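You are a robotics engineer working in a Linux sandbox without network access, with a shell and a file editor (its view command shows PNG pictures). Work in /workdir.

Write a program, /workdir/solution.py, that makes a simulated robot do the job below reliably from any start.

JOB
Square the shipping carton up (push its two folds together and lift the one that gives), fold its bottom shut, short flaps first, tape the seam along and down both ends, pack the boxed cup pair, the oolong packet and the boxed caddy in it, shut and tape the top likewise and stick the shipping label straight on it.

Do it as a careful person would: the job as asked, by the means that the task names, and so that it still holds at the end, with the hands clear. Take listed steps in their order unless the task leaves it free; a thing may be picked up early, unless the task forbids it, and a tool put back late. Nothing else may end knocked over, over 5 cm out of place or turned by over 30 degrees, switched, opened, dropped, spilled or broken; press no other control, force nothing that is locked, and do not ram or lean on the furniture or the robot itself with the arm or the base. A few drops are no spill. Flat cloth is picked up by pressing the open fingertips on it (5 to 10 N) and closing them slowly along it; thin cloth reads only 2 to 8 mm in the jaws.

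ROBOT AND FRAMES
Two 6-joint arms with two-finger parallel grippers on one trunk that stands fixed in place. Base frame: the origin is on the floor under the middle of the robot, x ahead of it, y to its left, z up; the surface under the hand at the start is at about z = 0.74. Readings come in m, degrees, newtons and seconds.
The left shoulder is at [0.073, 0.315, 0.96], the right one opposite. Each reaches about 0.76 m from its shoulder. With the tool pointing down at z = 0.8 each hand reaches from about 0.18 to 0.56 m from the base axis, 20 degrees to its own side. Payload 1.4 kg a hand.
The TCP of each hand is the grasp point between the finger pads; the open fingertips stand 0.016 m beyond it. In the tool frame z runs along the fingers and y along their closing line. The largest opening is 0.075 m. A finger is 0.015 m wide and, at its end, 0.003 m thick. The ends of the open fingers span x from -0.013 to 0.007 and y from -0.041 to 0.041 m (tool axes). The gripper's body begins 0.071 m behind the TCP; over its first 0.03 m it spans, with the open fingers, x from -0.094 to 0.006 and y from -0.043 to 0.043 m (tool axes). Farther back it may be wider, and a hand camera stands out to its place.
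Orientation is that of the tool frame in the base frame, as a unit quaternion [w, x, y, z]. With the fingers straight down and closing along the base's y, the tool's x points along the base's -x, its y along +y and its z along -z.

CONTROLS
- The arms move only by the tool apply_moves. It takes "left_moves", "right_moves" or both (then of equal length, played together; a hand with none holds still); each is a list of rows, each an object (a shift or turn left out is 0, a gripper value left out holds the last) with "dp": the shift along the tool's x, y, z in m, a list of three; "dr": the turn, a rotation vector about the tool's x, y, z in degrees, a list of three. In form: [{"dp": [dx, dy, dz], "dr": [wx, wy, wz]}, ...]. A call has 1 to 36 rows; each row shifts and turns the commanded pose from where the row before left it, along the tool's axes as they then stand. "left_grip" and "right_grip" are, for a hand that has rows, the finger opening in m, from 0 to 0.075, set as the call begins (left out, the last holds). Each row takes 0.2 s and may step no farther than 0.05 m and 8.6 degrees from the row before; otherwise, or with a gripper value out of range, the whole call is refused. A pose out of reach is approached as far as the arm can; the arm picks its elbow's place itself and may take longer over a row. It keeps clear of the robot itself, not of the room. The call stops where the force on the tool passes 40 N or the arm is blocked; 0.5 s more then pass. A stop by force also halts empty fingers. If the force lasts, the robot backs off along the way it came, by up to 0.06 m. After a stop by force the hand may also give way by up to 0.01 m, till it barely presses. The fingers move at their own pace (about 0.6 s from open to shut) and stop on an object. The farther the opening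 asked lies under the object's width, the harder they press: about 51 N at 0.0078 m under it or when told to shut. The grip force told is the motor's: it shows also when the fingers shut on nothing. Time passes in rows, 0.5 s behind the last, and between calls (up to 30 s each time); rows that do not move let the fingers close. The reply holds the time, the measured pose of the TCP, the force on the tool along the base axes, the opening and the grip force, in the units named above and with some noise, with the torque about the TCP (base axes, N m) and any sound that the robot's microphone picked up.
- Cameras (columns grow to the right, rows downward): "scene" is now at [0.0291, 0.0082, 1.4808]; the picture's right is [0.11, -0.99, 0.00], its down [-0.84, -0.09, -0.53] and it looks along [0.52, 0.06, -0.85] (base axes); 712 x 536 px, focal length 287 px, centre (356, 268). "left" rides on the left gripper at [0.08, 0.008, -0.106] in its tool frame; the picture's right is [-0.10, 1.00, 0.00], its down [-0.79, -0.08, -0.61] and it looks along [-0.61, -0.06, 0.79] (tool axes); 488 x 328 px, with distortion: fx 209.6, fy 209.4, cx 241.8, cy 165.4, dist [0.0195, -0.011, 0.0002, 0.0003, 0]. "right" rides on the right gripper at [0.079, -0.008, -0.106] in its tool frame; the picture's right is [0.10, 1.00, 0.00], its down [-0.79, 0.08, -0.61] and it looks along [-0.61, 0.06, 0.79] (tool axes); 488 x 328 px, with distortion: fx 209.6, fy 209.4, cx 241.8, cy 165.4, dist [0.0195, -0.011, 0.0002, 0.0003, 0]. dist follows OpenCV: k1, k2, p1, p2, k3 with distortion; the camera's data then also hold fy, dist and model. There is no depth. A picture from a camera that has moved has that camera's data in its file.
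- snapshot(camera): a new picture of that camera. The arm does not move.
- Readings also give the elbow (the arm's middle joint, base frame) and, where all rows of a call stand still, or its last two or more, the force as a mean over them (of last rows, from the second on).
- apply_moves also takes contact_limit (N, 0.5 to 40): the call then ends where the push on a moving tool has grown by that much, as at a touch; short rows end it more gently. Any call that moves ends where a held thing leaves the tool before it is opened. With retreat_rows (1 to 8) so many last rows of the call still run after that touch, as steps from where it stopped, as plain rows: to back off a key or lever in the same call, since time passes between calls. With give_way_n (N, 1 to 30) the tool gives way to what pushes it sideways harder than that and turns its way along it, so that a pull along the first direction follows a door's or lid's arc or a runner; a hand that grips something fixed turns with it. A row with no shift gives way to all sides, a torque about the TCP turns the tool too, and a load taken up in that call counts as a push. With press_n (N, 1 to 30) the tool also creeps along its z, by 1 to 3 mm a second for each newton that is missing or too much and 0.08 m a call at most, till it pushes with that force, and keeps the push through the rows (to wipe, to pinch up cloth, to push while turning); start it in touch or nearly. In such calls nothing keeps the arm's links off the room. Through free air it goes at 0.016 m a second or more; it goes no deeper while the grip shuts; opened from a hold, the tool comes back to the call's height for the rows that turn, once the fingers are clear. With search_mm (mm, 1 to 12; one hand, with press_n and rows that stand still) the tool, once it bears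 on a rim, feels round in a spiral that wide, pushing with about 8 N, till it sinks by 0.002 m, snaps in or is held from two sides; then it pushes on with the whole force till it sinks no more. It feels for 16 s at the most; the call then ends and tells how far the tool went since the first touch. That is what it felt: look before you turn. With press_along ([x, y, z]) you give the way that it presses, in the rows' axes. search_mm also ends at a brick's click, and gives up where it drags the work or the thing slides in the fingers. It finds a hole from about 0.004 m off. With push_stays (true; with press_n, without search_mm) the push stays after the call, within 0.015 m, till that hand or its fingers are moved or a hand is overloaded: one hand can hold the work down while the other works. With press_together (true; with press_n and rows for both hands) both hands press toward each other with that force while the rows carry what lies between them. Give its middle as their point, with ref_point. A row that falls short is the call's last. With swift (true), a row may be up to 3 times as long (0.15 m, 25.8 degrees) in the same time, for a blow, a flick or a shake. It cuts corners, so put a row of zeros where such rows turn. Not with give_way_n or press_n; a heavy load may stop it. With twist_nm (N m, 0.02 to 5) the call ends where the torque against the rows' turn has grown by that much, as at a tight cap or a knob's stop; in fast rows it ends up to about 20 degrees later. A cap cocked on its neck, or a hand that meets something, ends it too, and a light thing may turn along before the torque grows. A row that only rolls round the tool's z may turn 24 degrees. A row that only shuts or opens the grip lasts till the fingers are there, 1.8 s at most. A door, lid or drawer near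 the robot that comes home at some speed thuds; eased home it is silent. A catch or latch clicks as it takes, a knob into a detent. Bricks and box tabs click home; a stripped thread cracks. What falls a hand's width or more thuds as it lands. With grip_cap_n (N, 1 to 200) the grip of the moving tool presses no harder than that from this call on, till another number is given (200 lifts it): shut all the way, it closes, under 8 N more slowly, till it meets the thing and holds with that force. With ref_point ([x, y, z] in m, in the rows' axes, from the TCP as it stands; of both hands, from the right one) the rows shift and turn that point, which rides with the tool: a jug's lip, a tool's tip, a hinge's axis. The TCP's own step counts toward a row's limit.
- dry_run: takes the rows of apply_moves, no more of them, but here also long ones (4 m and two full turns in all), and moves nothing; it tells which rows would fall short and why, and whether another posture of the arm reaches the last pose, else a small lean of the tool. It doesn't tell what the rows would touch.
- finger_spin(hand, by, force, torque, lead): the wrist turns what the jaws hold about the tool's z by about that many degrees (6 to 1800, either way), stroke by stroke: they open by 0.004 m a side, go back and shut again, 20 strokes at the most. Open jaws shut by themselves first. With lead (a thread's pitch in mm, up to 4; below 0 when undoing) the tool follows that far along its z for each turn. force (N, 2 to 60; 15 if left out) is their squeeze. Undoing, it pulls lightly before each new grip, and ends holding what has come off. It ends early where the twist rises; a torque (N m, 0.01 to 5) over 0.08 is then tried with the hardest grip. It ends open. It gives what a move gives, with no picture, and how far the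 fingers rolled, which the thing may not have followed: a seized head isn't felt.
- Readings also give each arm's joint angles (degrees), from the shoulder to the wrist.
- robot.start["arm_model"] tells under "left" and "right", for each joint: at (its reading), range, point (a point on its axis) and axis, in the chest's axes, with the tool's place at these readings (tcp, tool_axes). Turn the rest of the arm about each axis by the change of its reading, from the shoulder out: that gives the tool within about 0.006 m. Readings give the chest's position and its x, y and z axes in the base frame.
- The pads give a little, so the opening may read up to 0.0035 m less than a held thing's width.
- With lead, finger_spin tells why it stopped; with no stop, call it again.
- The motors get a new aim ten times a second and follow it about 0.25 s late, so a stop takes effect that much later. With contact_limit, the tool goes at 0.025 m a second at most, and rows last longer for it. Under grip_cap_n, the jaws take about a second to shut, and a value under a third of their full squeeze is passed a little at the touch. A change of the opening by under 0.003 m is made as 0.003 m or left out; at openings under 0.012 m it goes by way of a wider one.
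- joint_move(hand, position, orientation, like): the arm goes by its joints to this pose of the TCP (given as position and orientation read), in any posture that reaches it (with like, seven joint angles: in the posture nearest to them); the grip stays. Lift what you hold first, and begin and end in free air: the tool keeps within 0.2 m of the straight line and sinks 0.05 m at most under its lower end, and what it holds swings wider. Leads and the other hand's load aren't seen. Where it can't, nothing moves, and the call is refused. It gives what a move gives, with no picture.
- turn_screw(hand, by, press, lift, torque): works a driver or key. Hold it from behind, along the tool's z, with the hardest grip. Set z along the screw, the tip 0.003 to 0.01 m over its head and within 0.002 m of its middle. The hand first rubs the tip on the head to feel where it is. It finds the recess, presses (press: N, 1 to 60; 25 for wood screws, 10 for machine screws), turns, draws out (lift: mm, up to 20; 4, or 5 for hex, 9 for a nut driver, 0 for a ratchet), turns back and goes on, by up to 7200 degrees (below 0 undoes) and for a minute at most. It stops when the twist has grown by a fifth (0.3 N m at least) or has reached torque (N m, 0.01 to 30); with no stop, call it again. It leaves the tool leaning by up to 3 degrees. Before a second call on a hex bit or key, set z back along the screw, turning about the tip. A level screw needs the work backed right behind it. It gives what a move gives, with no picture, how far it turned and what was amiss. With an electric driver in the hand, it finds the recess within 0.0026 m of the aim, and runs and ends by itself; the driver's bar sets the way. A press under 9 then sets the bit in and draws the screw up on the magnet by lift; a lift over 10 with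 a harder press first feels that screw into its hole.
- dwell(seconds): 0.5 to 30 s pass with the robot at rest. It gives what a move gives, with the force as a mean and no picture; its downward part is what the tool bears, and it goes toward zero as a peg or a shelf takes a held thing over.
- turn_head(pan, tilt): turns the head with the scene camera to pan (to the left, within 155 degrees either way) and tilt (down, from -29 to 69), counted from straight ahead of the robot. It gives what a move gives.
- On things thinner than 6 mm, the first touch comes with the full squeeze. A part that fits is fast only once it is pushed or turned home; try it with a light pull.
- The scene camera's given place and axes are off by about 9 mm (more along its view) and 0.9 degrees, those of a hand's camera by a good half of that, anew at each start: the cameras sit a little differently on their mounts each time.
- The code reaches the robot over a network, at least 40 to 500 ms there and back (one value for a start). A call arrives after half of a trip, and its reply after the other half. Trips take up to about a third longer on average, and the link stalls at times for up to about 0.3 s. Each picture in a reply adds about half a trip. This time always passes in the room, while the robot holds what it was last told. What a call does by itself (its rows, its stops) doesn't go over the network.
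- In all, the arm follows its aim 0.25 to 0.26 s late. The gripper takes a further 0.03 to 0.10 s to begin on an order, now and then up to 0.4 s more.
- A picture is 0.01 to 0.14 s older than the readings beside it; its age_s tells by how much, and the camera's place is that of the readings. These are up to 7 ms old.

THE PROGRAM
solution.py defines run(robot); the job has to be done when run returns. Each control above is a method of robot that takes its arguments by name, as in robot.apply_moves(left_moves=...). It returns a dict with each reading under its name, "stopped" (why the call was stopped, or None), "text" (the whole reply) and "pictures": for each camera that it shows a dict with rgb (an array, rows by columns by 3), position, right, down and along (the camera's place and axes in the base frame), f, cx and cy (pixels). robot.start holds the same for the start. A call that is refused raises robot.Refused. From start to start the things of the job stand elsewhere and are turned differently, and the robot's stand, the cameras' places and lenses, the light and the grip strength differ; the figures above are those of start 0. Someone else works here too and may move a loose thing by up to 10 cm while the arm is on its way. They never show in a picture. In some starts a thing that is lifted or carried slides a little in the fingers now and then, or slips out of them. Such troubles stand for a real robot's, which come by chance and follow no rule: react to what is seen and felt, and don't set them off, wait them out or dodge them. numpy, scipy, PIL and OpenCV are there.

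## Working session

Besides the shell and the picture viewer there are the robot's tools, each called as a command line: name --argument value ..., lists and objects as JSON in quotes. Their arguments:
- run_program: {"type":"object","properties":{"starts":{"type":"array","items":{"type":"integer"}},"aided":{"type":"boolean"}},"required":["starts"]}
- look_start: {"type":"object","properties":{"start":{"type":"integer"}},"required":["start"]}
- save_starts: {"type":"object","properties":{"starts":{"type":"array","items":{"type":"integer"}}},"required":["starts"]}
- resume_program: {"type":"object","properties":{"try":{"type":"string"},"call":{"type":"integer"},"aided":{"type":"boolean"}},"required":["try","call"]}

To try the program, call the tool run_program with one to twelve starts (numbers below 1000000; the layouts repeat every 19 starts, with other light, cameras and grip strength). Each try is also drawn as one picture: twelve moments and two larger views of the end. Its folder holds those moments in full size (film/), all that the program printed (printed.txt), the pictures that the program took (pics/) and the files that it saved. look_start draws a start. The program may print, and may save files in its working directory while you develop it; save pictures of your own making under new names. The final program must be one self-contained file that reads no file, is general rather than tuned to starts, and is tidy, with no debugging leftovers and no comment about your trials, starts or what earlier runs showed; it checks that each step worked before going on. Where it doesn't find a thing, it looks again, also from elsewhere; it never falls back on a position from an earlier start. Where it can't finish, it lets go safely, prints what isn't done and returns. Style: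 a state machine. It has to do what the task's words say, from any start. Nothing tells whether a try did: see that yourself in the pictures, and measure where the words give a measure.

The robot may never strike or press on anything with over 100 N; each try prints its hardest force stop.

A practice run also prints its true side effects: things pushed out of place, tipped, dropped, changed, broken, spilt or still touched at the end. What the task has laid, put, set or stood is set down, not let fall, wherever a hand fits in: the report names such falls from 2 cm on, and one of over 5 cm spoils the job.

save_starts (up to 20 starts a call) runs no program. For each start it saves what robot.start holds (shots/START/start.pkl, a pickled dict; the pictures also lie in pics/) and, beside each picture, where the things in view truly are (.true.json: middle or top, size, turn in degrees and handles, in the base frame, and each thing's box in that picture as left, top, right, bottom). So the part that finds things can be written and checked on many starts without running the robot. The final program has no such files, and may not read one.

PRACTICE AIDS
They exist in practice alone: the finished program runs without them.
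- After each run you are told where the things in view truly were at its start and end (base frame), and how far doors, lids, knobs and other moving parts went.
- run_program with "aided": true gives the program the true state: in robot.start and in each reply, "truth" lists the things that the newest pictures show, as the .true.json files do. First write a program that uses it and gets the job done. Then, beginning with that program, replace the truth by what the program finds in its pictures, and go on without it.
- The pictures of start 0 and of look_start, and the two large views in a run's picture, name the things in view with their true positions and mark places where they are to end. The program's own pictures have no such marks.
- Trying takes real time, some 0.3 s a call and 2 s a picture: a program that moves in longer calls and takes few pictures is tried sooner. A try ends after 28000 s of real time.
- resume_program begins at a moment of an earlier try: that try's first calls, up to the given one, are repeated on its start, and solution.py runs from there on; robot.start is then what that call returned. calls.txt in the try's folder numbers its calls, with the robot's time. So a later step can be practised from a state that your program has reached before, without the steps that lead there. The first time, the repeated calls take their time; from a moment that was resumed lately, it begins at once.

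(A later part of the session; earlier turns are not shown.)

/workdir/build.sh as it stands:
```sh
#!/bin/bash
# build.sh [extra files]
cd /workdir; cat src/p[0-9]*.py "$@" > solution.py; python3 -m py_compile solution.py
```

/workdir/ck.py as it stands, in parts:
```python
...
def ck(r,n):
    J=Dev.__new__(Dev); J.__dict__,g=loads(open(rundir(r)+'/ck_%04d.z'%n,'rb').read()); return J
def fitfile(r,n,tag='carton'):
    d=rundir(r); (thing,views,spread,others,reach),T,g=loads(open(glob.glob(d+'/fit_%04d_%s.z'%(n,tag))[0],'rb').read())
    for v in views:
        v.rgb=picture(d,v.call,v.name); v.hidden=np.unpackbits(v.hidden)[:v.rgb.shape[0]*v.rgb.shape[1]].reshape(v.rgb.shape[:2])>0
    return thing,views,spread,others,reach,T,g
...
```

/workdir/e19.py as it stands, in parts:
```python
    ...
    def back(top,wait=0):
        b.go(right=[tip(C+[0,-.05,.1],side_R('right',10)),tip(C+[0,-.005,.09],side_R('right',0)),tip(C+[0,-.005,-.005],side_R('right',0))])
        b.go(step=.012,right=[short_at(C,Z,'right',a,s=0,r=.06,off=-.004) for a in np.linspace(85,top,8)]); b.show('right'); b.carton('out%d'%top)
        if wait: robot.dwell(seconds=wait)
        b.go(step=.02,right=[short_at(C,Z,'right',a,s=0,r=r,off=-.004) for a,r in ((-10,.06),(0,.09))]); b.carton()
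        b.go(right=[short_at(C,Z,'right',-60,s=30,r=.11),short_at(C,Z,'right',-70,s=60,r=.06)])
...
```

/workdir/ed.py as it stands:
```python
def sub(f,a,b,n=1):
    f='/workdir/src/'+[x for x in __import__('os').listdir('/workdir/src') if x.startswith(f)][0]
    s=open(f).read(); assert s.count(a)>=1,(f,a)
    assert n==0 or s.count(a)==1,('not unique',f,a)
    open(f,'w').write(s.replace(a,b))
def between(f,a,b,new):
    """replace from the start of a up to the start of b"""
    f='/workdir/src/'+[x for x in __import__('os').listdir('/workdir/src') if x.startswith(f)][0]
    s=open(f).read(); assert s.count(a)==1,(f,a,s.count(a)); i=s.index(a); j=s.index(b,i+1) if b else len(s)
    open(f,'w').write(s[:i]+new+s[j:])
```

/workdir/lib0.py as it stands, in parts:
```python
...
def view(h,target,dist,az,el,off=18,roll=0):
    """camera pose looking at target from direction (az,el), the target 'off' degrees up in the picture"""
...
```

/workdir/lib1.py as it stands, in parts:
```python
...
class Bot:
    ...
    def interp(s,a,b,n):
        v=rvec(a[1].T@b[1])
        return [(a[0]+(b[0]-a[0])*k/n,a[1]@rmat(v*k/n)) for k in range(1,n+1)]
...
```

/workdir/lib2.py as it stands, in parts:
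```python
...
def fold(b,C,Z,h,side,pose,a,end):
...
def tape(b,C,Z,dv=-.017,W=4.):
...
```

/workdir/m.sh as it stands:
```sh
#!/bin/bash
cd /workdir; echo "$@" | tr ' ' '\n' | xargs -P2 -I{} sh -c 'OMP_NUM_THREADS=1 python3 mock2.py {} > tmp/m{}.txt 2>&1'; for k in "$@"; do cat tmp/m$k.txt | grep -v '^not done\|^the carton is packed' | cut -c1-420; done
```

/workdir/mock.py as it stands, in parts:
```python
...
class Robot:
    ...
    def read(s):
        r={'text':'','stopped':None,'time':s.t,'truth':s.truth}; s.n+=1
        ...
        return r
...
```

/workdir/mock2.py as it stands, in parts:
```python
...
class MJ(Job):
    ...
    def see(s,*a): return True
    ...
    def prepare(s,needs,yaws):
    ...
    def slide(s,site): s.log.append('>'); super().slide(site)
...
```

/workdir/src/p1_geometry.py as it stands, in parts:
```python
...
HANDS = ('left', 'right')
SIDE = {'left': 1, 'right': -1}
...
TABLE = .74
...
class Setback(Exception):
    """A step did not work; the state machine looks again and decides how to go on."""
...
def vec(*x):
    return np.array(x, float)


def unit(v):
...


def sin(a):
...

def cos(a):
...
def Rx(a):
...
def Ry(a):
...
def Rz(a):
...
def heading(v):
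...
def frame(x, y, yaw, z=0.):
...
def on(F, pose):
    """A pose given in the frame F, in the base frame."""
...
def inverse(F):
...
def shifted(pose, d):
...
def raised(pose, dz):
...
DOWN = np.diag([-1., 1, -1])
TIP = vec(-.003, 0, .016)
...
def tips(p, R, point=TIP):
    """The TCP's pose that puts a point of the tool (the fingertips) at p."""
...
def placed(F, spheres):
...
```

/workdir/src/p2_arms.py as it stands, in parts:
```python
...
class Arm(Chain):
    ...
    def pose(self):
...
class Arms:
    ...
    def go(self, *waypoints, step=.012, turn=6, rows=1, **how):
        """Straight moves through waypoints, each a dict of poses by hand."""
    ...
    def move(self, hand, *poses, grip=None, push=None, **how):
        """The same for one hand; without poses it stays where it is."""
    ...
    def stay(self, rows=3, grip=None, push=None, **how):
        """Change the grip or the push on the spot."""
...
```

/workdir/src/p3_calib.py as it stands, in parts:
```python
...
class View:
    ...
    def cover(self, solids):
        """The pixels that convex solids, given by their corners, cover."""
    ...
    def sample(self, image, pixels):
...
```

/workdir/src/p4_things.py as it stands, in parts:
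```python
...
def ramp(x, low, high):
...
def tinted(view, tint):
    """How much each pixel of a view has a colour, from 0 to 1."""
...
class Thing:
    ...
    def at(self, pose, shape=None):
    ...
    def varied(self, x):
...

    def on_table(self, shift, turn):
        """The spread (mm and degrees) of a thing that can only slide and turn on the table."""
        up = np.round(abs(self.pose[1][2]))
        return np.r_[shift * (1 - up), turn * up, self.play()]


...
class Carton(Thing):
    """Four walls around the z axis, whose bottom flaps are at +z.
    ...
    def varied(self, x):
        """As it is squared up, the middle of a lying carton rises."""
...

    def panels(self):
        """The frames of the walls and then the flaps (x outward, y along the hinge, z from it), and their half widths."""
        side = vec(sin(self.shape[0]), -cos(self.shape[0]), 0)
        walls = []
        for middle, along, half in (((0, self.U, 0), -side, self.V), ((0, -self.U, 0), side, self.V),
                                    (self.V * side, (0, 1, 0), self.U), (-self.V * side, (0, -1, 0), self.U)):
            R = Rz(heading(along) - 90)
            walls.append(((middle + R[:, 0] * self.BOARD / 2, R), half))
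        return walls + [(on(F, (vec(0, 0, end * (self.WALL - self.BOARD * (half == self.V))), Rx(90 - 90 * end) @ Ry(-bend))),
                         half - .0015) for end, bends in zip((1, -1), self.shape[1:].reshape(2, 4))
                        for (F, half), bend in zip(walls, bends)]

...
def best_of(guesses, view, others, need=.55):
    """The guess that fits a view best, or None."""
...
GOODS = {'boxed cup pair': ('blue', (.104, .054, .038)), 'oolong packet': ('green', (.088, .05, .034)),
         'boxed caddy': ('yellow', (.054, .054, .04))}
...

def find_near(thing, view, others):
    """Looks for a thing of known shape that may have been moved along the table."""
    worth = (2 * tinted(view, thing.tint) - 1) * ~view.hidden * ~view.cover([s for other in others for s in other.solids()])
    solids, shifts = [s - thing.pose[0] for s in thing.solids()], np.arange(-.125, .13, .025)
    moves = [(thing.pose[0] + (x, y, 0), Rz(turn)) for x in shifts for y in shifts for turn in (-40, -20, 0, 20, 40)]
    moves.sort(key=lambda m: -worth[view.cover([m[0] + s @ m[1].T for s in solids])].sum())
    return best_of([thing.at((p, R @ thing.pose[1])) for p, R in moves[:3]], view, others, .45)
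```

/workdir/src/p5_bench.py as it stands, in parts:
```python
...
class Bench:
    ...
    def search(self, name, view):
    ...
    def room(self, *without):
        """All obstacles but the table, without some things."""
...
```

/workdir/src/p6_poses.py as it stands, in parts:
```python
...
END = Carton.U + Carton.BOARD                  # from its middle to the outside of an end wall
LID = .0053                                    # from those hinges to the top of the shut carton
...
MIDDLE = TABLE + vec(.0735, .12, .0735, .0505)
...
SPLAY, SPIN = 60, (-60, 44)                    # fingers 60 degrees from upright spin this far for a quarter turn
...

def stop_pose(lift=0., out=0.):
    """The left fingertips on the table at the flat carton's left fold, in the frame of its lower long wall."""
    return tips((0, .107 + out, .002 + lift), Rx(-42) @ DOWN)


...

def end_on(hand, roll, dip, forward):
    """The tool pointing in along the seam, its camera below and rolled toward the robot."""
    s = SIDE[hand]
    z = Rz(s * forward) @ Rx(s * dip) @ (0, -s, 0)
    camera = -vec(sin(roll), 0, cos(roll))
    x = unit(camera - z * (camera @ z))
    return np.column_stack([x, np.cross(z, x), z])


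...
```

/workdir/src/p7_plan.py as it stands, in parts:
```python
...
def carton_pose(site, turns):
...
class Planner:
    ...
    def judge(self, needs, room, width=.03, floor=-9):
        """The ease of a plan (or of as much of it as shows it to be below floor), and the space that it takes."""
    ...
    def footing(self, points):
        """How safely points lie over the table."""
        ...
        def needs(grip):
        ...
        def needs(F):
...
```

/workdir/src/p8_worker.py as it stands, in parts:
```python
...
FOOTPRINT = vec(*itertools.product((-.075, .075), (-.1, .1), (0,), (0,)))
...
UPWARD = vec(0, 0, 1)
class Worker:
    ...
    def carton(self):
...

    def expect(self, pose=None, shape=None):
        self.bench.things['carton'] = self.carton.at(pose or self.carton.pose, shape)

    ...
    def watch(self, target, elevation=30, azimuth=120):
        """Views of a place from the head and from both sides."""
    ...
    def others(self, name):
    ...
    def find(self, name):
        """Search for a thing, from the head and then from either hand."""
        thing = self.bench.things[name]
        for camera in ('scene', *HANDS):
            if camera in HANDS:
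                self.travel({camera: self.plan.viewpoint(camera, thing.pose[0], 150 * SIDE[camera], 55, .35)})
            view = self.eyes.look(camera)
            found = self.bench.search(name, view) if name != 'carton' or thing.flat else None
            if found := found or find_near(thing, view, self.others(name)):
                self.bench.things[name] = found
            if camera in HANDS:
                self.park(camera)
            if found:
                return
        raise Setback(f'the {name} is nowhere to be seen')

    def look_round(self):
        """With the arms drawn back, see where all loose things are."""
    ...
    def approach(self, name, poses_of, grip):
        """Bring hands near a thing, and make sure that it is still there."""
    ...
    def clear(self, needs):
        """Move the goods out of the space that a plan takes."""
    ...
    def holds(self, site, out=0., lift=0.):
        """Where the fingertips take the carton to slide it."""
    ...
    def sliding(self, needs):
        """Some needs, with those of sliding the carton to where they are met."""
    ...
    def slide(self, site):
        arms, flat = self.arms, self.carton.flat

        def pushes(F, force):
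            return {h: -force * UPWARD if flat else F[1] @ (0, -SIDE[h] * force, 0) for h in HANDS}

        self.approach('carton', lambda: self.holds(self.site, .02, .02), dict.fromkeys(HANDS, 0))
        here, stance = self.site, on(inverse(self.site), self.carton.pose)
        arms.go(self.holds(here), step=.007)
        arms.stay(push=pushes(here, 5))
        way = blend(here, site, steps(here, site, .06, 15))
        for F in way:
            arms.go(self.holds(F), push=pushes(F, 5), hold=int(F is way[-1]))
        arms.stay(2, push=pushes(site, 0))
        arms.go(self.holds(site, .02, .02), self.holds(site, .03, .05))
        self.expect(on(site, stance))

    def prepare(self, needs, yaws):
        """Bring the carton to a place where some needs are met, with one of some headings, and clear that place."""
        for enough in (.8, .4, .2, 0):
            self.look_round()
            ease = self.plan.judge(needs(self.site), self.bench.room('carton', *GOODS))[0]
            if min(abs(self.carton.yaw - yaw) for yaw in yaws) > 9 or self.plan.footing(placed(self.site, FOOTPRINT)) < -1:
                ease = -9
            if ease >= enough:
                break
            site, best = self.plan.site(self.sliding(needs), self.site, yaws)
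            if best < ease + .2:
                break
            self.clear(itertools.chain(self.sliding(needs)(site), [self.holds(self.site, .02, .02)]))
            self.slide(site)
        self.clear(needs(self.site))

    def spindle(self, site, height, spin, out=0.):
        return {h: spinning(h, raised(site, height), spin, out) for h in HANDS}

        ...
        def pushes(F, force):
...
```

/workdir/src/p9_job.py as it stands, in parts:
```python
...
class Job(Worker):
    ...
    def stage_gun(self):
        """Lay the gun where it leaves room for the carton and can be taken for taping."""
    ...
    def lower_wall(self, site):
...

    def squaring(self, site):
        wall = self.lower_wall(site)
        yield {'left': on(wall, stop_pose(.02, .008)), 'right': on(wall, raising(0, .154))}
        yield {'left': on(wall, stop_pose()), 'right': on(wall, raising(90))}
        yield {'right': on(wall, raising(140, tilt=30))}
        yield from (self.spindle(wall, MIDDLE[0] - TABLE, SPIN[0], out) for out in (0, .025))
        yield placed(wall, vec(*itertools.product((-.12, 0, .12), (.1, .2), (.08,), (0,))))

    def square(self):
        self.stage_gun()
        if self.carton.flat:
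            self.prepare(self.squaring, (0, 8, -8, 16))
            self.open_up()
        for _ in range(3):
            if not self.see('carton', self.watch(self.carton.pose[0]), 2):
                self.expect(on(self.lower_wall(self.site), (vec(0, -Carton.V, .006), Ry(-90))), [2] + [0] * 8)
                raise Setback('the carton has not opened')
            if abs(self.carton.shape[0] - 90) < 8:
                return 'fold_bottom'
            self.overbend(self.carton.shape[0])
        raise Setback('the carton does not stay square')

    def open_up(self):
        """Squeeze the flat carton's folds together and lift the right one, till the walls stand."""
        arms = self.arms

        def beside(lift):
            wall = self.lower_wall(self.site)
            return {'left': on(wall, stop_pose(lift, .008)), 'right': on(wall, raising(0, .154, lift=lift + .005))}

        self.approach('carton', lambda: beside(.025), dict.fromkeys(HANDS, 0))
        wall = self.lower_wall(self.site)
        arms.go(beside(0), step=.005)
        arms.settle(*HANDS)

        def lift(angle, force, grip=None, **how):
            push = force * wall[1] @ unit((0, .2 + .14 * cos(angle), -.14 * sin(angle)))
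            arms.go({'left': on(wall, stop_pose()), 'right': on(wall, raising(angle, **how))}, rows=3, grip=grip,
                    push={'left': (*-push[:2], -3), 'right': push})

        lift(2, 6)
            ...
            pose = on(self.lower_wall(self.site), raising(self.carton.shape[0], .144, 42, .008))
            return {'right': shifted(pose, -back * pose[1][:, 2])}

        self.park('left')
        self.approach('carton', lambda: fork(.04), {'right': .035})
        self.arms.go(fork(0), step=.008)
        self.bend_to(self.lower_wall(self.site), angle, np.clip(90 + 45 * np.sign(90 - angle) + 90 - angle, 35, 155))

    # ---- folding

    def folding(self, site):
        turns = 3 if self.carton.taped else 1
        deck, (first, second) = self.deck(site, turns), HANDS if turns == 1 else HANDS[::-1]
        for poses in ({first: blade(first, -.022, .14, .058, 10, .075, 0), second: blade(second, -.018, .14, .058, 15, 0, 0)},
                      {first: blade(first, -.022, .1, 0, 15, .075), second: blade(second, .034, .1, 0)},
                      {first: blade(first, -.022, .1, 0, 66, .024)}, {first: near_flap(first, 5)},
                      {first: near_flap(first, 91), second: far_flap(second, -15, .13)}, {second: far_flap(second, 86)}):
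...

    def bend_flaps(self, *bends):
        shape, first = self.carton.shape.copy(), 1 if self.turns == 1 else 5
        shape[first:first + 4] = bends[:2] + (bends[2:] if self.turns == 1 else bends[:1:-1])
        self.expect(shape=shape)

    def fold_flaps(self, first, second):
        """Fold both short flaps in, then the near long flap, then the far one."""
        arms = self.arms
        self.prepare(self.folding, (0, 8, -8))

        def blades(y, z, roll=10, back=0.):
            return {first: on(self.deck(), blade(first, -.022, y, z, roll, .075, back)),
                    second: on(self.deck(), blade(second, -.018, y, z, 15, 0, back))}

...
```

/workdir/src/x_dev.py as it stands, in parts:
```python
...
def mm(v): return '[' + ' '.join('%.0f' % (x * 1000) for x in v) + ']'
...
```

```bash
cd /workdir && for r in 063_start2 065_start17; do grep -h 'open_up\|bend_to' runs/$r/log.txt | grep 'lift\|bend_to' | sed 's/  */ /g' | cut -d' ' -f1,4- | cut -c1-150; echo; done; ls runs/065_start*/ck_0[01]*
```

```text
156 l[410 256 754] e[-2 -7 0] [-1 1 -0] F[2 8 2] w0 r[411 -105 761] e[-3 2 0] [1 1 0] F[-3 -6 3] w0
157 lift:1810/open_up carton at [416 75 746] 0 [2 0 0 0 0 0 0 0 0] | err [3 -1 -0] yaw 0.8 true [2 0 0 0 0 0 ? 0 0] tilt 0
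158 l[409 255 754] e[-3 -8 -0] [-1 1 -0] F[2 8 2] w0 r[410 -104 771] e[-4 2 -4] [1 1 -0] F[-0 -6 -2] w0
159 lift:1810/open_up carton at [416 75 746] 0 [2 0 0 0 0 0 0 0 0] | err [4 -1 -5] yaw 0.8 true [2 0 0 0 0 0 ? 0 0] tilt 2
160 l[409 253 755] e[-2 -10 1] [-1 1 -0] F[1 13 1] w0 r[409 -103 772] e[-5 3 -3] [1 1 0] F[-0 -14 -1] w0
161 lift:1810/open_up carton at [416 75 746] 0 [2 0 0 0 0 0 0 0 0] | err [4 -1 -6] yaw 0.8 true [6 0 0 0 0 0 ? 0 0] tilt 0
162 l[409 253 754] e[-3 -10 1] [-1 1 -0] F[1 12 2] w0 r[410 -101 781] e[-5 3 -4] [1 1 0] F[-0 -11 -0] w0
163 lift:1810/open_up carton at [416 75 746] 0 [2 0 0 0 0 0 0 0 0] | err [4 -2 -10] yaw 0.8 true [10 0 0 0 0 0 ? 0 0] tilt 0
164 l[409 254 755] e[-2 -9 1] [-1 1 0] F[2 11 1] w0 r[410 -97 801] e[-4 2 -3] [1 1 0] F[-1 -11 -0] w0
165 lift:1810/open_up carton at [416 75 746] 0 [2 0 0 0 0 0 0 0 0] | err [4 -4 -20] yaw 0.8 true [18 0 0 0 0 0 ? 0 ?] tilt 0
166 l[409 255 754] e[-3 -8 0] [-1 1 0] F[2 9 2] w0 r[410 -87 825] e[-4 2 -1] [1 1 0] F[-1 -8 1] w0
167 lift:1810/open_up carton at [416 75 746] 0 [2 0 0 0 0 0 0 0 0] | err [3 -10 -32] yaw 0.8 true [30 0 0 0 0 0 ? 0 ?] tilt 0
168 l[409 256 754] e[-2 -7 -0] [-1 1 0] F[-0 5 -1] w0 r[412 -65 855] e[-2 1 -1] [1 1 0] F[-0 -6 0] w0
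169 lift:1810/open_up carton at [416 75 746] 0 [2 0 0 0 0 0 0 0 0] | err [2 -21 -47] yaw 0.8 true [45 0 0 0 0 0 ? 0 ?] tilt 0
170 l[409 256 753] e[-2 -7 -1] [-1 0 0] F[0 2 1] w0 r[412 -37 876] e[-2 -0 -2] [0 1 -0] F[-1 -4 0] w0
171 lift:1810/open_up carton at [416 75 746] 0 [2 0 0 0 0 0 0 0 0] | err [2 -35 -58] yaw 0.3 true [60 0 0 0 0 0 -0 0 ?] tilt 0
172 l[410 257 753] e[-2 -6 -1] [-1 0 0] F[2 1 0] w0 r[414 7 884] e[0 2 -2] [0 -0 0] F[-2 -3 1] w35
173 lift:1810/open_up carton at [416 75 746] 0 [2 0 0 0 0 0 0 0 0] | err [0 -64 -68] yaw 0.3 true [85 0 0 0 0 0 -0 0 ?] tilt 0
174 l[410 257 753] e[-2 -6 -1] [-1 0 0] F[1 3 1] w0 r[412 43 887] e[-1 1 -3] [-0 -0 0] F[-4 -3 1] w35
175 lift:1810/open_up carton at [416 75 746] 0 [2 0 0 0 0 0 0 0 0] | err [1 -81 -70] yaw 0.3 true [99 0 0 0 0 0 -0 0 ?] tilt 1
176 l[410 257 753] e[-1 -6 -1] [-1 0 0] F[0 3 0] w0 r[417 78 873] e[4 -12 -10] [-2 1 -1] F[-3 -7 0] w35
177 lift:1810/open_up carton at [416 75 746] 0 [2 0 0 0 0 0 0 0 0] | err [7 -88 -68] yaw 3.7 true [126 0 0 0 0 2 -0 0 ?] tilt 1
182 r[417 135 849] e[4 -8 -3] [-1 0 -1] F[-4 -5 3] w35
183 bend_to:1829/open_up carton at [416 75 746] 0 [2 0 0 0 0 0 0 0 0] | err [3 -136 -47] yaw 4.3 true [135 0 0 0 0 1 -0 0 ?] tilt 0
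184 r[410 31 885] e[-3 -4 -8] [-1 1 -1] F[3 1 -0] w35
185 bend_to:1830/open_up carton at [416 75 746] 0 [2 0 0 0 0 0 0 0 0] | err [5 -85 -68] yaw 3.1 true [88 0 0 0 ? 1 -0 0 ?] tilt 0
186 r[414 -0 923] e[0 -1 -7] [-1 1 -1] F[-0 -0 -1] w35
187 bend_to:1831/open_up carton at [416 75 746] 0 [2 0 0 0 0 0 0 0 0] | err [5 -80 -67] yaw 3.1 true [84 0 0 ? ? 1 -0 0 ?] tilt 0

145 l[390 253 755] e[-4 -3 1] [-1 0 0] F[2 8 2] w0 r[378 -110 761] e[-2 5 0] [1 -0 1] F[-2 -5 0] w0
146 l[389 252 754] e[-5 -3 0] [-1 0 0] F[1 10 1] w0 r[379 -108 775] e[-0 5 0] [1 -0 1] F[0 -7 -2] w0
147 l[389 250 755] e[-5 -5 1] [-2 0 0] F[2 16 0] w0 r[380 -107 777] e[0 6 2] [1 -0 1] F[1 -12 -2] w0
148 l[389 250 755] e[-5 -6 1] [-2 0 0] F[2 14 1] w0 r[379 -106 785] e[-0 5 0] [1 -0 1] F[-1 -11 -1] w0
149 l[390 251 755] e[-4 -5 1] [-1 0 0] F[2 13 1] w0 r[380 -101 804] e[-0 5 -0] [1 -0 1] F[-1 -10 -1] w0
150 l[390 251 755] e[-4 -4 1] [-1 0 0] F[1 9 1] w0 r[380 -90 828] e[-0 5 2] [2 -1 1] F[0 -7 1] w0
151 l[389 252 754] e[-5 -3 -0] [-1 0 0] F[1 7 2] w0 r[379 -68 857] e[-2 4 1] [2 -0 1] F[-0 -4 -1] w0
152 l[390 253 754] e[-4 -3 0] [-1 0 0] F[1 4 1] w0 r[380 -42 878] e[-2 2 -1] [1 -0 1] F[-0 -4 -0] w0
153 l[390 253 754] e[-3 -3 -0] [-1 0 0] F[3 5 2] w0 r[380 0 883] e[-4 2 -2] [0 -0 1] F[-4 -3 1] w35
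154 l[391 254 754] e[-3 -2 -0] [-1 -0 0] F[3 4 2] w0 r[382 37 888] e[-3 2 -3] [0 -0 1] F[-2 -4 0] w35
155 l[390 254 754] e[-4 -2 0] [-1 0 0] F[0 3 0] w0 r[384 75 874] e[-3 -9 -10] [-2 0 -0] F[-4 -7 1] w35
158 r[390 130 850] e[1 -6 -3] [-1 -1 -0] F[-4 -5 3] w35
159 r[379 26 888] e[-6 -1 -6] [-1 1 0] F[3 1 -0] w35
160 r[381 -6 927] e[-3 -0 -3] [-0 0 0] F[-1 -0 -2] w35

runs/065_start1/ck_0056.z
runs/065_start1/ck_0080.z
runs/065_start1/ck_0137.z
runs/065_start1/ck_0144.z
runs/065_start1/ck_0160.z
runs/065_start1/ck_0167.z
runs/065_start1/ck_0183.z
runs/065_start1/ck_0190.z
runs/065_start17/ck_0053.z
runs/065_start17/ck_0077.z
runs/065_start17/ck_0134.z
runs/065_start17/ck_0166.z
runs/065_start17/ck_0186.z
runs/065_start4/ck_0056.z
runs/065_start4/ck_0080.z
runs/065_start4/ck_0094.z
runs/065_start4/ck_0108.z
runs/065_start4/ck_0122.z
runs/065_start4/ck_0161.z
runs/065_start4/ck_0165.z
runs/065_start4/ck_0181.z
runs/065_start4/ck_0195.z
runs/065_start8/ck_0055.z
runs/065_start8/ck_0079.z
runs/065_start8/ck_0157.z
runs/065_start8/ck_0171.z
```

```bash
cd /workdir && cat > tmp/e.py <<'EOF'
from ed import *
between('p6','def stop_pose','def end_on','''def stop_pose(wall, angle=0, lift=0., out=0.):
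    """The left fingertips on the table at the left fold, clear of walls that stand at an angle."""
    return on(wall, tips((0, Carton.U + .003 + out, .002 + lift), Rx(-np.interp(angle, (30, 75), (32, 42))) @ DOWN))


def at_fold(wall, angle, radius, point, lift=0.):
    """A point of the right hand at the fold that rises; far from the robot, the hand also leans forward."""
    lean = 22 * ramp(wall[0][0], .36, .46) * ramp(angle, 45, 120)
    return on(wall, tips((0, -Carton.U - radius * cos(angle), Carton.BOARD + radius * sin(angle) + lift),
                         Ry(-lean) @ Rx(np.interp(angle, (108, 130), (42, 30))) @ DOWN, point))


def nudging(wall, angle, width, out=0., lift=0.):
    """The upper finger's edge at that fold."""
    return at_fold(wall, angle, 2 * Carton.V + out, TIP + (0, width / 2 + .0035, 0), lift)


def fork(wall, angle, back=0.):
    """The fold between the open fingers."""
    return at_fold(wall, angle, 2 * Carton.V + .004, vec(-.003, 0, np.interp(angle, (90, 118), (.004, .008)) + back))


''')
between('p9','    def squaring','    # ---- folding','''    def squaring(self, site):
        wall = self.lower_wall(site)
        yield {'left': stop_pose(wall, 0, .02, .008), 'right': nudging(wall, 2, .007, .012)}
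        yield {'left': stop_pose(wall, 90), 'right': fork(wall, 90)}
        yield {'right': fork(wall, 140)}
        yield from (self.spindle(wall, MIDDLE[0] - TABLE, SPIN[0], out) for out in (0, .025))
        yield placed(wall, vec(*itertools.product((-.12, 0, .12), (.1, .2), (.08,), (0,))))

    def square(self):
        self.stage_gun()
        if self.carton.shape[0] < 80:
            if self.carton.flat:
                self.prepare(self.squaring, (0, 8, -8, 16))
                self.raise_walls(self.pop_open(), 60)
            else:
                self.raise_walls(self.take_fold(), self.carton.shape[0])
            if not self.see('carton', self.watch(self.carton.pose[0]), 2):
                self.find('carton')
        if not 80 <= self.carton.shape[0] < 102:
            raise Setback('the carton is not square')
        return 'fold_bottom'

    def squeeze(self, wall, angle, right, force, **how):
        """Bring the right hand to a pose, while both hands push the folds toward each other."""
        push = force * wall[1] @ unit((0, Carton.U + Carton.V * cos(angle), -Carton.V * sin(angle)))
        self.arms.go({'left': stop_pose(wall, angle), 'right': right}, rows=3,
                     push={'left': (*-push[:2] * max(0, 1 - 3 / force), -8), 'right': push}, **how)

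    def pop_open(self):
        """Squeeze the flat carton's folds and lift the right one.  Gives the frame of the wall that stays on the table.

        It only gives if it is pushed at the height of its creases, so both hands take that height from the table:
        the right one rests on its lower finger and pushes with the upper.
        """
        arms, width = self.arms, (.007, .004, .01)[round(self.setbacks['square']) % 3]

        def on_table(out, lift=0.):
            wall = self.lower_wall(self.site)
            return {'left': stop_pose(wall, 0, lift, .004),
                    'right': nudging(wall, 2, width, out, lift + (width + .007) * sin(42) - .0084)}

        def span():
            return np.linalg.norm(np.subtract(*[arms[h].pose[0] + arms[h].pose[1] @ TIP for h in HANDS]))

        self.approach('carton', lambda: on_table(.008, .025), {'left': 0, 'right': width})
        wall = self.lower_wall(self.site)
        arms.go(on_table(.008), step=.006)
        arms.stay(push={'left': -9 * UPWARD, 'right': -4 * UPWARD})
        arms.go(on_table(-.004), step=.004, push={'right': wall[1] @ (0, 6, -4), 'left': wall[1] @ (0, -2, -9)})
        wall = shifted(wall, arms['left'].pose[0] - stop_pose(wall)[0])
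        error = arms['right'].pose[0] - nudging(wall, 2, width)[0]
        if np.linalg.norm(error) > .016:
            raise Setback('the fingertips have missed the folds')

        def lift(*stages):
            for angle, force in stages:
                self.squeeze(wall, angle, shifted(nudging(wall, angle, width), error * (1 - angle / 90)), force)

        lift((2, 9), (8, 10))
        flat = span()
        lift((8, 14), (9, 18), (14, 14), (22, 12), (32, 10))
        if not .006 < flat - span() < .026:
            lift((20, 6), (8, 4), (2, 2))
            raise Setback('the carton has not opened')
        lift((45, 6), (60, 4))
        return wall

    def take_fold(self):
        """Take a half open carton by its folds.  Gives the frame of the wall that lies on the table."""
        def beside(back):
            wall, angle = self.lower_wall(self.site), self.carton.shape[0]
            return {'left': stop_pose(wall, angle, back / 2, .004), 'right': fork(wall, angle, back)}

        self.approach('carton', lambda: beside(.04), {'left': 0, 'right': .035})
        self.arms.go(beside(0), step=.007)
        return self.lower_wall(self.site)

    def raise_walls(self, wall, start):
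        """With the upper fold between the right fingers, bend the walls beyond square and ease them back."""
        arms = self.arms
        for angle, force in ((45, 6), (60, 4), (75, 3), (90, 3), (110, 2)):
            if angle > start:
                self.squeeze(wall, angle, fork(wall, angle), force, grip={'right': .035})
        arms.go({'left': stop_pose(wall, 90, .012, .029), 'right': fork(wall, 118)}, push={'left': np.zeros(3), 'right': -5 * UPWARD})
        arms.move('left', stop_pose(wall, 90, .03, .115), step=.025)
        arms.move('right', *[fork(wall, a) for a in np.linspace(118, 136 + 3 * self.setbacks['square'], 5)], push=-3 * UPWARD)
        arms.move('right', *[fork(wall, a) for a in np.linspace(130, 88, 6)], push=np.zeros(3))
        arms.move('right', fork(wall, 88, .05))
        self.expect(carton_pose(frame(*wall[0][:2], heading(wall[1][:, 0])), 0), [88] + [0] * 8)

''')
sub('p8',"""            arms.go(self.holds(F), push=pushes(F, 5), hold=int(F is way[-1]))
        arms.stay(2, push=pushes(site, 0))
""","""            arms.go(self.holds(F), push=pushes(F, 5), hold=int(F is way[-1]))
        if flat:
            lag = {h: (arms[h].aim[0] - arms[h].pose[0]) * (1, 1, 0) for h in HANDS}
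            arms.go({h: shifted(arms[h].aim, np.clip(lag[h], -.015, .015)) for h in HANDS}, rows=3)
        arms.go(self.holds(site), rows=2, push=pushes(site, 0))
""")
between('p8','        for enough in (.8','    def spindle','''        for enough in (.8, .4, .2, .1, -9):
            self.look_round()
            ease = self.plan.judge(needs(self.site), self.bench.room('carton', *GOODS))[0]
            if min(abs(self.carton.yaw - yaw) for yaw in yaws) > 9 or self.plan.footing(placed(self.site, FOOTPRINT)) < -1:
                ease = -9
            if ease >= enough:
                break
            site, best = self.plan.site(self.sliding(needs), self.site, yaws)
            if best < ease + .2:
                break
            self.clear(itertools.chain(self.sliding(needs)(site), [self.holds(self.site, .02, .02)]))
            self.slide(site)
        if ease < -.5:
            raise Setback('there is no room for this work')
        self.clear(needs(self.site))

''')
EOF
python3 tmp/e.py 2>&1 || PYTHONPATH=. python3 tmp/e.py; grep -n "ramp" src/p1* | head -2; cat mock2.py
```

```text
exec(open('/workdir/lay.py').read().split("if __name__")[0])
import traceback
class Mock:
    class Refused(Exception): pass
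    def __init__(s,start):
        s.start=pickle.load(open(f'/workdir/shots/{start}/start.pkl','rb')); s.r={k:v for k,v in s.start.items() if k not in('pictures','arm_model')}
        s.cmd={h:Chain(h).fk(np.delete(s.start[h+'_joint angles'],2)) for h in HANDS}; s.calls=0; s.pics=0; s.r['text']=''; s.r['stopped']=None; s.said=set()
    def apply_moves(s,**k):
        s.calls+=1; n=set(); J=s.job
        for h in HANDS:
            rows=k.get(h+'_moves')
            if h+'_grip' in k: assert rows and 0<=k[h+'_grip']<=.075; s.r[h+'_width']=k[h+'_grip'] if k[h+'_grip'] or 'grip_cap_n' not in k else .03
            if not rows: continue
            n.add(len(rows)); assert 0<len(rows)<=36; a=J.arms[h]
            for r in rows:
                assert np.linalg.norm(r['dp'])<=.05 and np.linalg.norm(r['dr'])<=8.6
                s.cmd[h]=on(s.cmd[h],(np.array(r['dp']),rotmat(r['dr'])))
            q=a.ik(a.aim)[0]; s.r[h+'_joint angles']=list(np.insert(q-a.error(q),2,0))
        assert len(n)==1; s.r['time']+=.2*n.pop()+.8
        return dict(s.r)
    def dwell(s,seconds): s.r['time']+=seconds; s.calls+=1; return dict(s.r)
def mock_bench(k):
    T=layout(k); B=Bench.__new__(Bench); L=vec(*T['shipping label']['centre']) if 'shipping label' in T else {0:vec(.63,-.34,.815),3:vec(.58,-.24,.815)}[k]
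    B.things={}
    g=T.get('red tape gun',dict(centre=[L[0]-.2,L[1]+.05,.769],yaw=0)); B.things['tape gun']=Gun(on(frame(*g['centre'][:2],g['yaw'],.769),frame(.1415,-.0505,0)))
    for n,(tint,size) in GOODS.items():
        size=vec(*size); B.things[n]=Thing(n,tint,frame(*T[n]['centre'][:2],T[n]['yaw'],TABLE+size[2]/2),[cuboid(-size/2,size/2)])
    c=T.get('shipping carton',dict(centre=[.32,-.03,.74],yaw=-90)); psi=c['yaw']+90; p=vec(*c['centre'])+Rz(psi)@vec(0,-.07,0)
    B.things['carton']=Carton((vec(p[0],p[1],.746),Rz(psi)@Ry(-90)))
    F=frame(L[0],L[1],0,.815); B.things['label feeder']=Thing('label feeder','dark',F,[FEEDER])
    B.fixed=[box(F,(.11,-2,-1),(.3,2,1)),box((vec(L[0]-.02,L[1],TABLE),Ry(18)),(-.003,.2,0),(.05,.66,.31)),box((vec(L[0]-.02,L[1],TABLE),Ry(18)),(-.003,.8,0),(.05,1.3,.31))]
    B.inside=np.minimum(np.minimum(GRID[...,0]-L[0]+.38,GRID[...,1]-L[1]+.1),L[0]-GRID[...,0])
    cl=(B.inside<0)&(abs(GRID[...,1])>.5)|((GRID[...,1]>L[1]+.82)&(GRID[...,0]<L[0]-.1)&(B.inside>.03))
    B.free=ndimage.distance_transform_edt(~cl)*CELL
    return B
V=int(os.environ.get('V',0))
class MJ(Job):
    def views(s,*h): s.arms.robot.pics+=1+len(h); return []
    def see(s,*a): return True
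    def check_hold(s,*a): s.views(*a)
    def back_off(s): print([f.name+':%d'%f.lineno for f in traceback.extract_tb(sys.exc_info()[2])][1:])
    def check_tape(s): s.watch(s.deck()[0],35,100); s.carton.taped+=1
    def inside(s,name,view): s.packed[name],s.bench.things[name]=s.bench.things[name],None; return True
    def survey(s):
        s.bench=s.B; s.plan=Planner(s.eyes,s.bench); s.gun_home,s.gun_rest=s.bench.things['tape gun'].pose,s.plan.gun_rest(); s.say('rest',s.gun_rest[0],round(heading(s.gun_rest[1][:,0]))); return 'square'
    def say(s,*a):
        if V: print('  ',s.state,*a)
    def prepare(s,needs,yaws):
        t=time.time(); super().prepare(needs,yaws); e=s.plan.judge(needs(s.site),s.bench.room('carton',*GOODS))[0]
        s.log.append('%s(%.2f,%.2f,%d)%.1f'%(needs.__name__[:4],*s.site[0][:2],round(s.carton.yaw),e)); s.say(s.log[-1],round(time.time()-t,1))
    def slide(s,site): s.log.append('>'); super().slide(site)
    def move_aside(s,name,f): s.log.append('['+name[-4:]+']'); super().move_aside(name,f); s.say(name,s.bench.things[name].pose[0])
Eyes.look=lambda s,*a:None
def overlap(*a): return 0,0
def fit(t,*a): t.match=1; return t
_play=Arms.play
def play(s,paths,*a,**k):
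    J=s.robot.job
    if J.bench:
        room=J.bench.room('carton'); name=[f.name for f in traceback.extract_stack() if f.name not in('go','move','play','stay','settle','<module>','run','travel','park')][-1]
        for i in range(0,len(next(iter(paths.values()))),2):
            B={h:s[h].balls(s[h].ik(paths[h][i] if h in paths else s[h].aim)[0]) for h in HANDS}
            for h in paths:
                for what,g in(('room',room.gap(B[h])),('body',BODY.gap(B[h][5:])),('arm',ball_gap(B[h],B[OTHER[h]])),('joint',s[h].ik(paths[h][i])[1]/1000)):
                    key=(J.state,name,h[0],what)
                    if g<0 and not(name in('take','put','pack_good') and what=='room' and g>-.018): J.hits[key]=min(J.hits.get(key,0),round(g*1000))
    return _play(s,paths,*a,**k)
Arms.play=play
if __name__=='__main__':
    for st in map(int,sys.argv[1:]):
        t=time.time(); m=Mock(st); J=m.job=MJ(m); J.B=mock_bench(st); J.log=[]; J.hits={}; J.TRIES=1
        try: J.run()
        except Exception: traceback.print_exc()
        print(st,' '.join(J.log),'| calls',m.calls,'pics',m.pics,'sim',round(m.r['time']),'cpu',round(time.time()-t)); print('    ',' '.join('%s:%d'%('/'.join(k),v) for k,v in J.hits.items()))
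```

```bash
cd /workdir && grep -c pop_open src/p9* && cat > tmp/e.py <<'EOF'
from ed import *
sub('p4','''    def on_table(self, shift, turn):''','''    def variants(self):
        """The shapes that it may have if a step has gone wrong."""
        return [self]

    def on_table(self, shift, turn):''')
sub('p4','''    def panels(self):''','''    def variants(self):
        if abs(self.pose[1][2, 2]) < .5:
            angles = () if self.taped else (2, 22, 36, 50, 68, 88)
            return [self.varied(np.r_[np.zeros(6), angle - self.shape[0], np.zeros(8)]) for angle in angles] or [self]
        end = int(self.pose[1][2, 2] < 0)
        folds = ((0, 0, 0, 0), (45, 45, 0, 0), (45, 45, 0, 45), (45, 45, 45, 0), (88, 88, 52, 52), (90, 90, 90, 90))
        return [self.folded(end, *bends) for bends in folds] if self.taped <= end else [self]

    def folded(self, end, *bends):
        """The carton with the flaps of its bottom (0) or top (1) bent so."""
        return self.at(self.pose, np.r_[self.shape[:1 + 4 * end], bends, self.shape[5 + 4 * end:]])

    def panels(self):''')
between('p4','def find_near',None,'''def find_near(thing, view, others):
    """Looks for a thing that may have been moved along the table, or have another shape than expected."""
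    worth = (2 * tinted(view, thing.tint) - 1) * ~view.hidden * ~view.cover([s for other in others for s in other.solids()])
    guesses, shifts = [], np.arange(-.125, .13, .025)
    for variant in thing.variants():
        place, R = variant.pose
        solids = [s - place for s in variant.solids()]
        moves = [(place + (x, y, 0), Rz(turn)) for x in shifts for y in shifts for turn in (-40, -20, 0, 20, 40)]
        moves.sort(key=lambda m: -worth[view.cover([m[0] + s @ m[1].T for s in solids])].sum())
        guesses += [variant.at((p, turn @ R)) for p, turn in moves[:3]]
    return best_of(guesses, view, others, .45)
''')
between('p9','    def bend_flaps','    def fold_flaps','''    def bend_flaps(self, left, right, far, near):
        end = self.turns // 2
        self.bench.things['carton'] = self.carton.folded(end, left, right, *((near, far) if end else (far, near)))

''')
sub('p8','''    def expect(self, pose=None, shape=None):
        self.bench.things['carton'] = self.carton.at(pose or self.carton.pose, shape)''','''    def expect(self, pose, shape=None):
        self.bench.things['carton'] = self.carton.at(pose, shape)''')
sub('p8',"found = self.bench.search(name, view) if name != 'carton' or thing.flat else None\n            if found := found or find_near(thing, view, self.others(name)):",
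 "found = None if name == 'carton' else self.bench.search(name, view)\n            if found := found or find_near(thing, view, self.others(name)):")
EOF
python3 tmp/e.py; ./build.sh; ./m.sh 1 4 8 2
```

```text
2
1 [cket] squa(0.44,-0.07,14)1.0 grip(0.43,-0.00,14)1.1 fold(0.42,-0.00,0)1.3 > tapi(0.47,-0.09,50)1.2 > grip(0.47,-0.09,10)1.3 grip(0.47,-0.09,10)1.1 [pair] pack(0.41,0.07,-10)1.0 pack(0.41,0.07,-10)1.0 [cket] pack(0.41,0.07,-10)1.0 > fold(0.42,0.07,0)1.3 > tapi(0.47,-0.08,50)1.3 > labe(0.45,-0.08,5)1.3 | calls 451 pics 181 sim 1117 cpu 14
     
4 [pair] [cket] > [pair] squa(0.50,0.06,0)1.3 grip(0.49,0.13,0)1.3 fold(0.48,0.06,0)1.3 > tapi(0.51,-0.02,60)1.3 > grip(0.54,0.01,0)1.3 grip(0.54,0.01,0)1.0 [pair] [cket] > pack(0.47,0.15,-10)1.0 [pair] pack(0.47,0.15,-10)1.0 [cket] pack(0.47,0.15,-10)1.0 [addy] > fold(0.50,0.13,8)1.3 > tapi(0.51,-0.11,50)1.1 > labe(0.48,-0.05,5)1.3 | calls 542 pics 229 sim 1313 cpu 15
     square/raise_walls/l/room:0
8 [pair] [cket] > squa(0.38,0.07,8)1.3 grip(0.36,0.14,8)1.3 fold(0.36,0.06,0)1.3 > tapi(0.41,-0.08,50)1.3 > grip(0.44,-0.09,10)1.3 > grip(0.38,0.10,0)1.3 [cket] pack(0.38,0.10,-10)1.0 pack(0.38,0.10,-10)1.0 pack(0.38,0.10,-10)1.0 > fold(0.38,0.09,0)1.3 > tapi(0.41,-0.02,50)1.2 > labe(0.41,-0.02,5)1.3 | calls 466 pics 189 sim 1147 cpu 14
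     
2 [cket] squa(0.45,0.04,0)1.3 grip(0.45,0.11,0)1.3 fold(0.45,0.06,0)1.3 > tapi(0.42,-0.08,50)1.3 > grip(0.50,-0.12,0)1.3 grip(0.47,0.03,0)0.9 pack(0.41,0.09,-10)1.0 pack(0.41,0.09,-10)1.0 [cket] pack(0.41,0.09,-10)1.0 [addy] > fold(0.41,0.09,0)1.3 > tapi(0.42,-0.03,50)1.3 > labe(0.42,-0.03,5)1.3 | calls 449 pics 181 sim 1113 cpu 14
     
```

```bash
cd /workdir && ls runs/065_start17/fit_*tape* runs/06[34]_start2/fit_*tape* 2>/dev/null; cat > tmp/t.py <<'EOF'
exec(open('/workdir/ck.py').read())
import glob
for f in sorted(glob.glob('/workdir/runs/06[345]_start*/fit_*tape.z')):
    r=f.split('/')[-2]; n=int(f.split('_')[-2])
    c,views,deck,_,_,T,g=fitfile(r,n,'tape')
    faces = {'seam': (raised(deck, LID), np.arange(-.09, .1, .02))}
    for h in HANDS: faces[h] = on(deck, (vec(0, SIDE[h] * END, 0), Rx(-90 * SIDE[h]))), SIDE[h] * np.arange(.004, .032, .003)
    print(r,n,mm(deck[0]),round(c.yaw))
    for name,(F,rows) in faces.items():
        across=vec(-.058, -.052, -.046, -.008, 0, .008, .046, .052, .058)
        points = F[0] + vec(*[[(x, y, 0) for x in across] for y in rows]) @ F[1].T
        for view in views:
            cs=unit(view.pose[0] - F[0]) @ F[1][:, 2]
            if cs>.05:
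                pixels = view.pixels(points)
                r_, _, b = view.sample((view.rgb / view.white).astype(np.float32), pixels).transpose(2, 0, 1)
                o=1 - b / (r_ + .01); inside=((pixels > 2) & (pixels < vec(*view.hidden.shape[::-1]) - 3)).all((1, 2))
                seen = inside & (view.sample(view.hidden.astype(np.float32), pixels).max(1) < .1)
                m=(np.median(o[:, 3:6], 1) - np.median(o[:, abs(across) > .04], 1))
                print('  ',name,view.name,'cos %.2f'%cs,' '.join('%d'%(100*x) if s else '-' for x,s in zip(m,seen)))
EOF
python3 tmp/t.py
```

```text
runs/065_start17/fit_0325_tape.z
runs/065_start17/fit_0420_tape.z
runs/065_start17/fit_0502_tape.z
runs/065_start17/fit_0584_tape.z
065_start17 325 [406 -64 904] 47
   seam scene cos 0.82 - - - - - - - - - -
   seam left cos 0.55 - - - - 24 24 24 23 24 22
   seam right cos 0.56 31 34 35 33 32 33 - - - -
   left scene cos 0.36 - - - - - - - - - -
   left left cos 0.61 28 29 27 28 28 28 28 28 29 29
   right right cos 0.31 6 5 5 2 3 1 1 1 0 0
065_start17 420 [407 -64 904] 49
   seam scene cos 0.82 - - - - - - - - - -
   seam left cos 0.55 - - - - 24 23 23 23 23 22
   seam right cos 0.56 31 33 34 34 32 32 - - - -
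   left scene cos 0.38 - - - - - - - - - -
   left left cos 0.61 27 27 26 26 27 26 27 27 27 28
   right right cos 0.30 6 8 6 6 2 5 4 1 1 0
065_start17 502 [410 -63 904] 49
   seam scene cos 0.82 - - - - - - - - - -
   seam left cos 0.55 - - - - 24 23 24 23 23 23
   seam right cos 0.56 31 33 34 34 33 32 - - - -
   left scene cos 0.38 - - - - - - - - - -
   left left cos 0.61 29 28 28 27 28 28 29 29 29 28
   right right cos 0.30 7 8 6 4 2 2 3 0 2 0
065_start17 584 [412 -64 904] 49
   seam scene cos 0.81 - - - - - - - - - -
   seam left cos 0.55 - - - - 24 23 23 23 23 22
   seam right cos 0.56 32 33 34 33 33 31 - - - -
   left scene cos 0.38 - - - - - - - - - -
   left left cos 0.61 27 28 28 28 28 28 29 28 29 29
   right right cos 0.31 6 6 8 4 3 3 2 2 1 2
```

```bash
cd /workdir && cat > tmp/t.py <<'EOF'
exec(open('/workdir/ck.py').read())
c,views,deck,_,_,T,g=fitfile('065_start17',325,'tape')
ims=[]
for v in views[1:]:
    h=v.name; F=on(deck, (vec(0, SIDE[h] * END, 0), Rx(-90 * SIDE[h]))); rows=SIDE[h] * np.arange(.004, .032, .009)
    im=cv2.resize(v.rgb,None,fx=2,fy=2,interpolation=cv2.INTER_CUBIC)
    for x in (-.052,0,.052):
        for y in rows:
            p=v.pixels(F[0]+F[1]@vec(x,y,0))*2; cv2.circle(im,tuple(int(a) for a in p),2,(0,0,255),-1)
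    ims.append(im[20:460,200:760]); print(h,mm(on(inverse(deck),v.pose)[0]))
cv2.imwrite('/workdir/tmp/a.png',np.hstack(ims)[:,:,::-1])
EOF
python3 tmp/t.py
```

```text
left [-40 227 156]
right [-146 -175 161]
```

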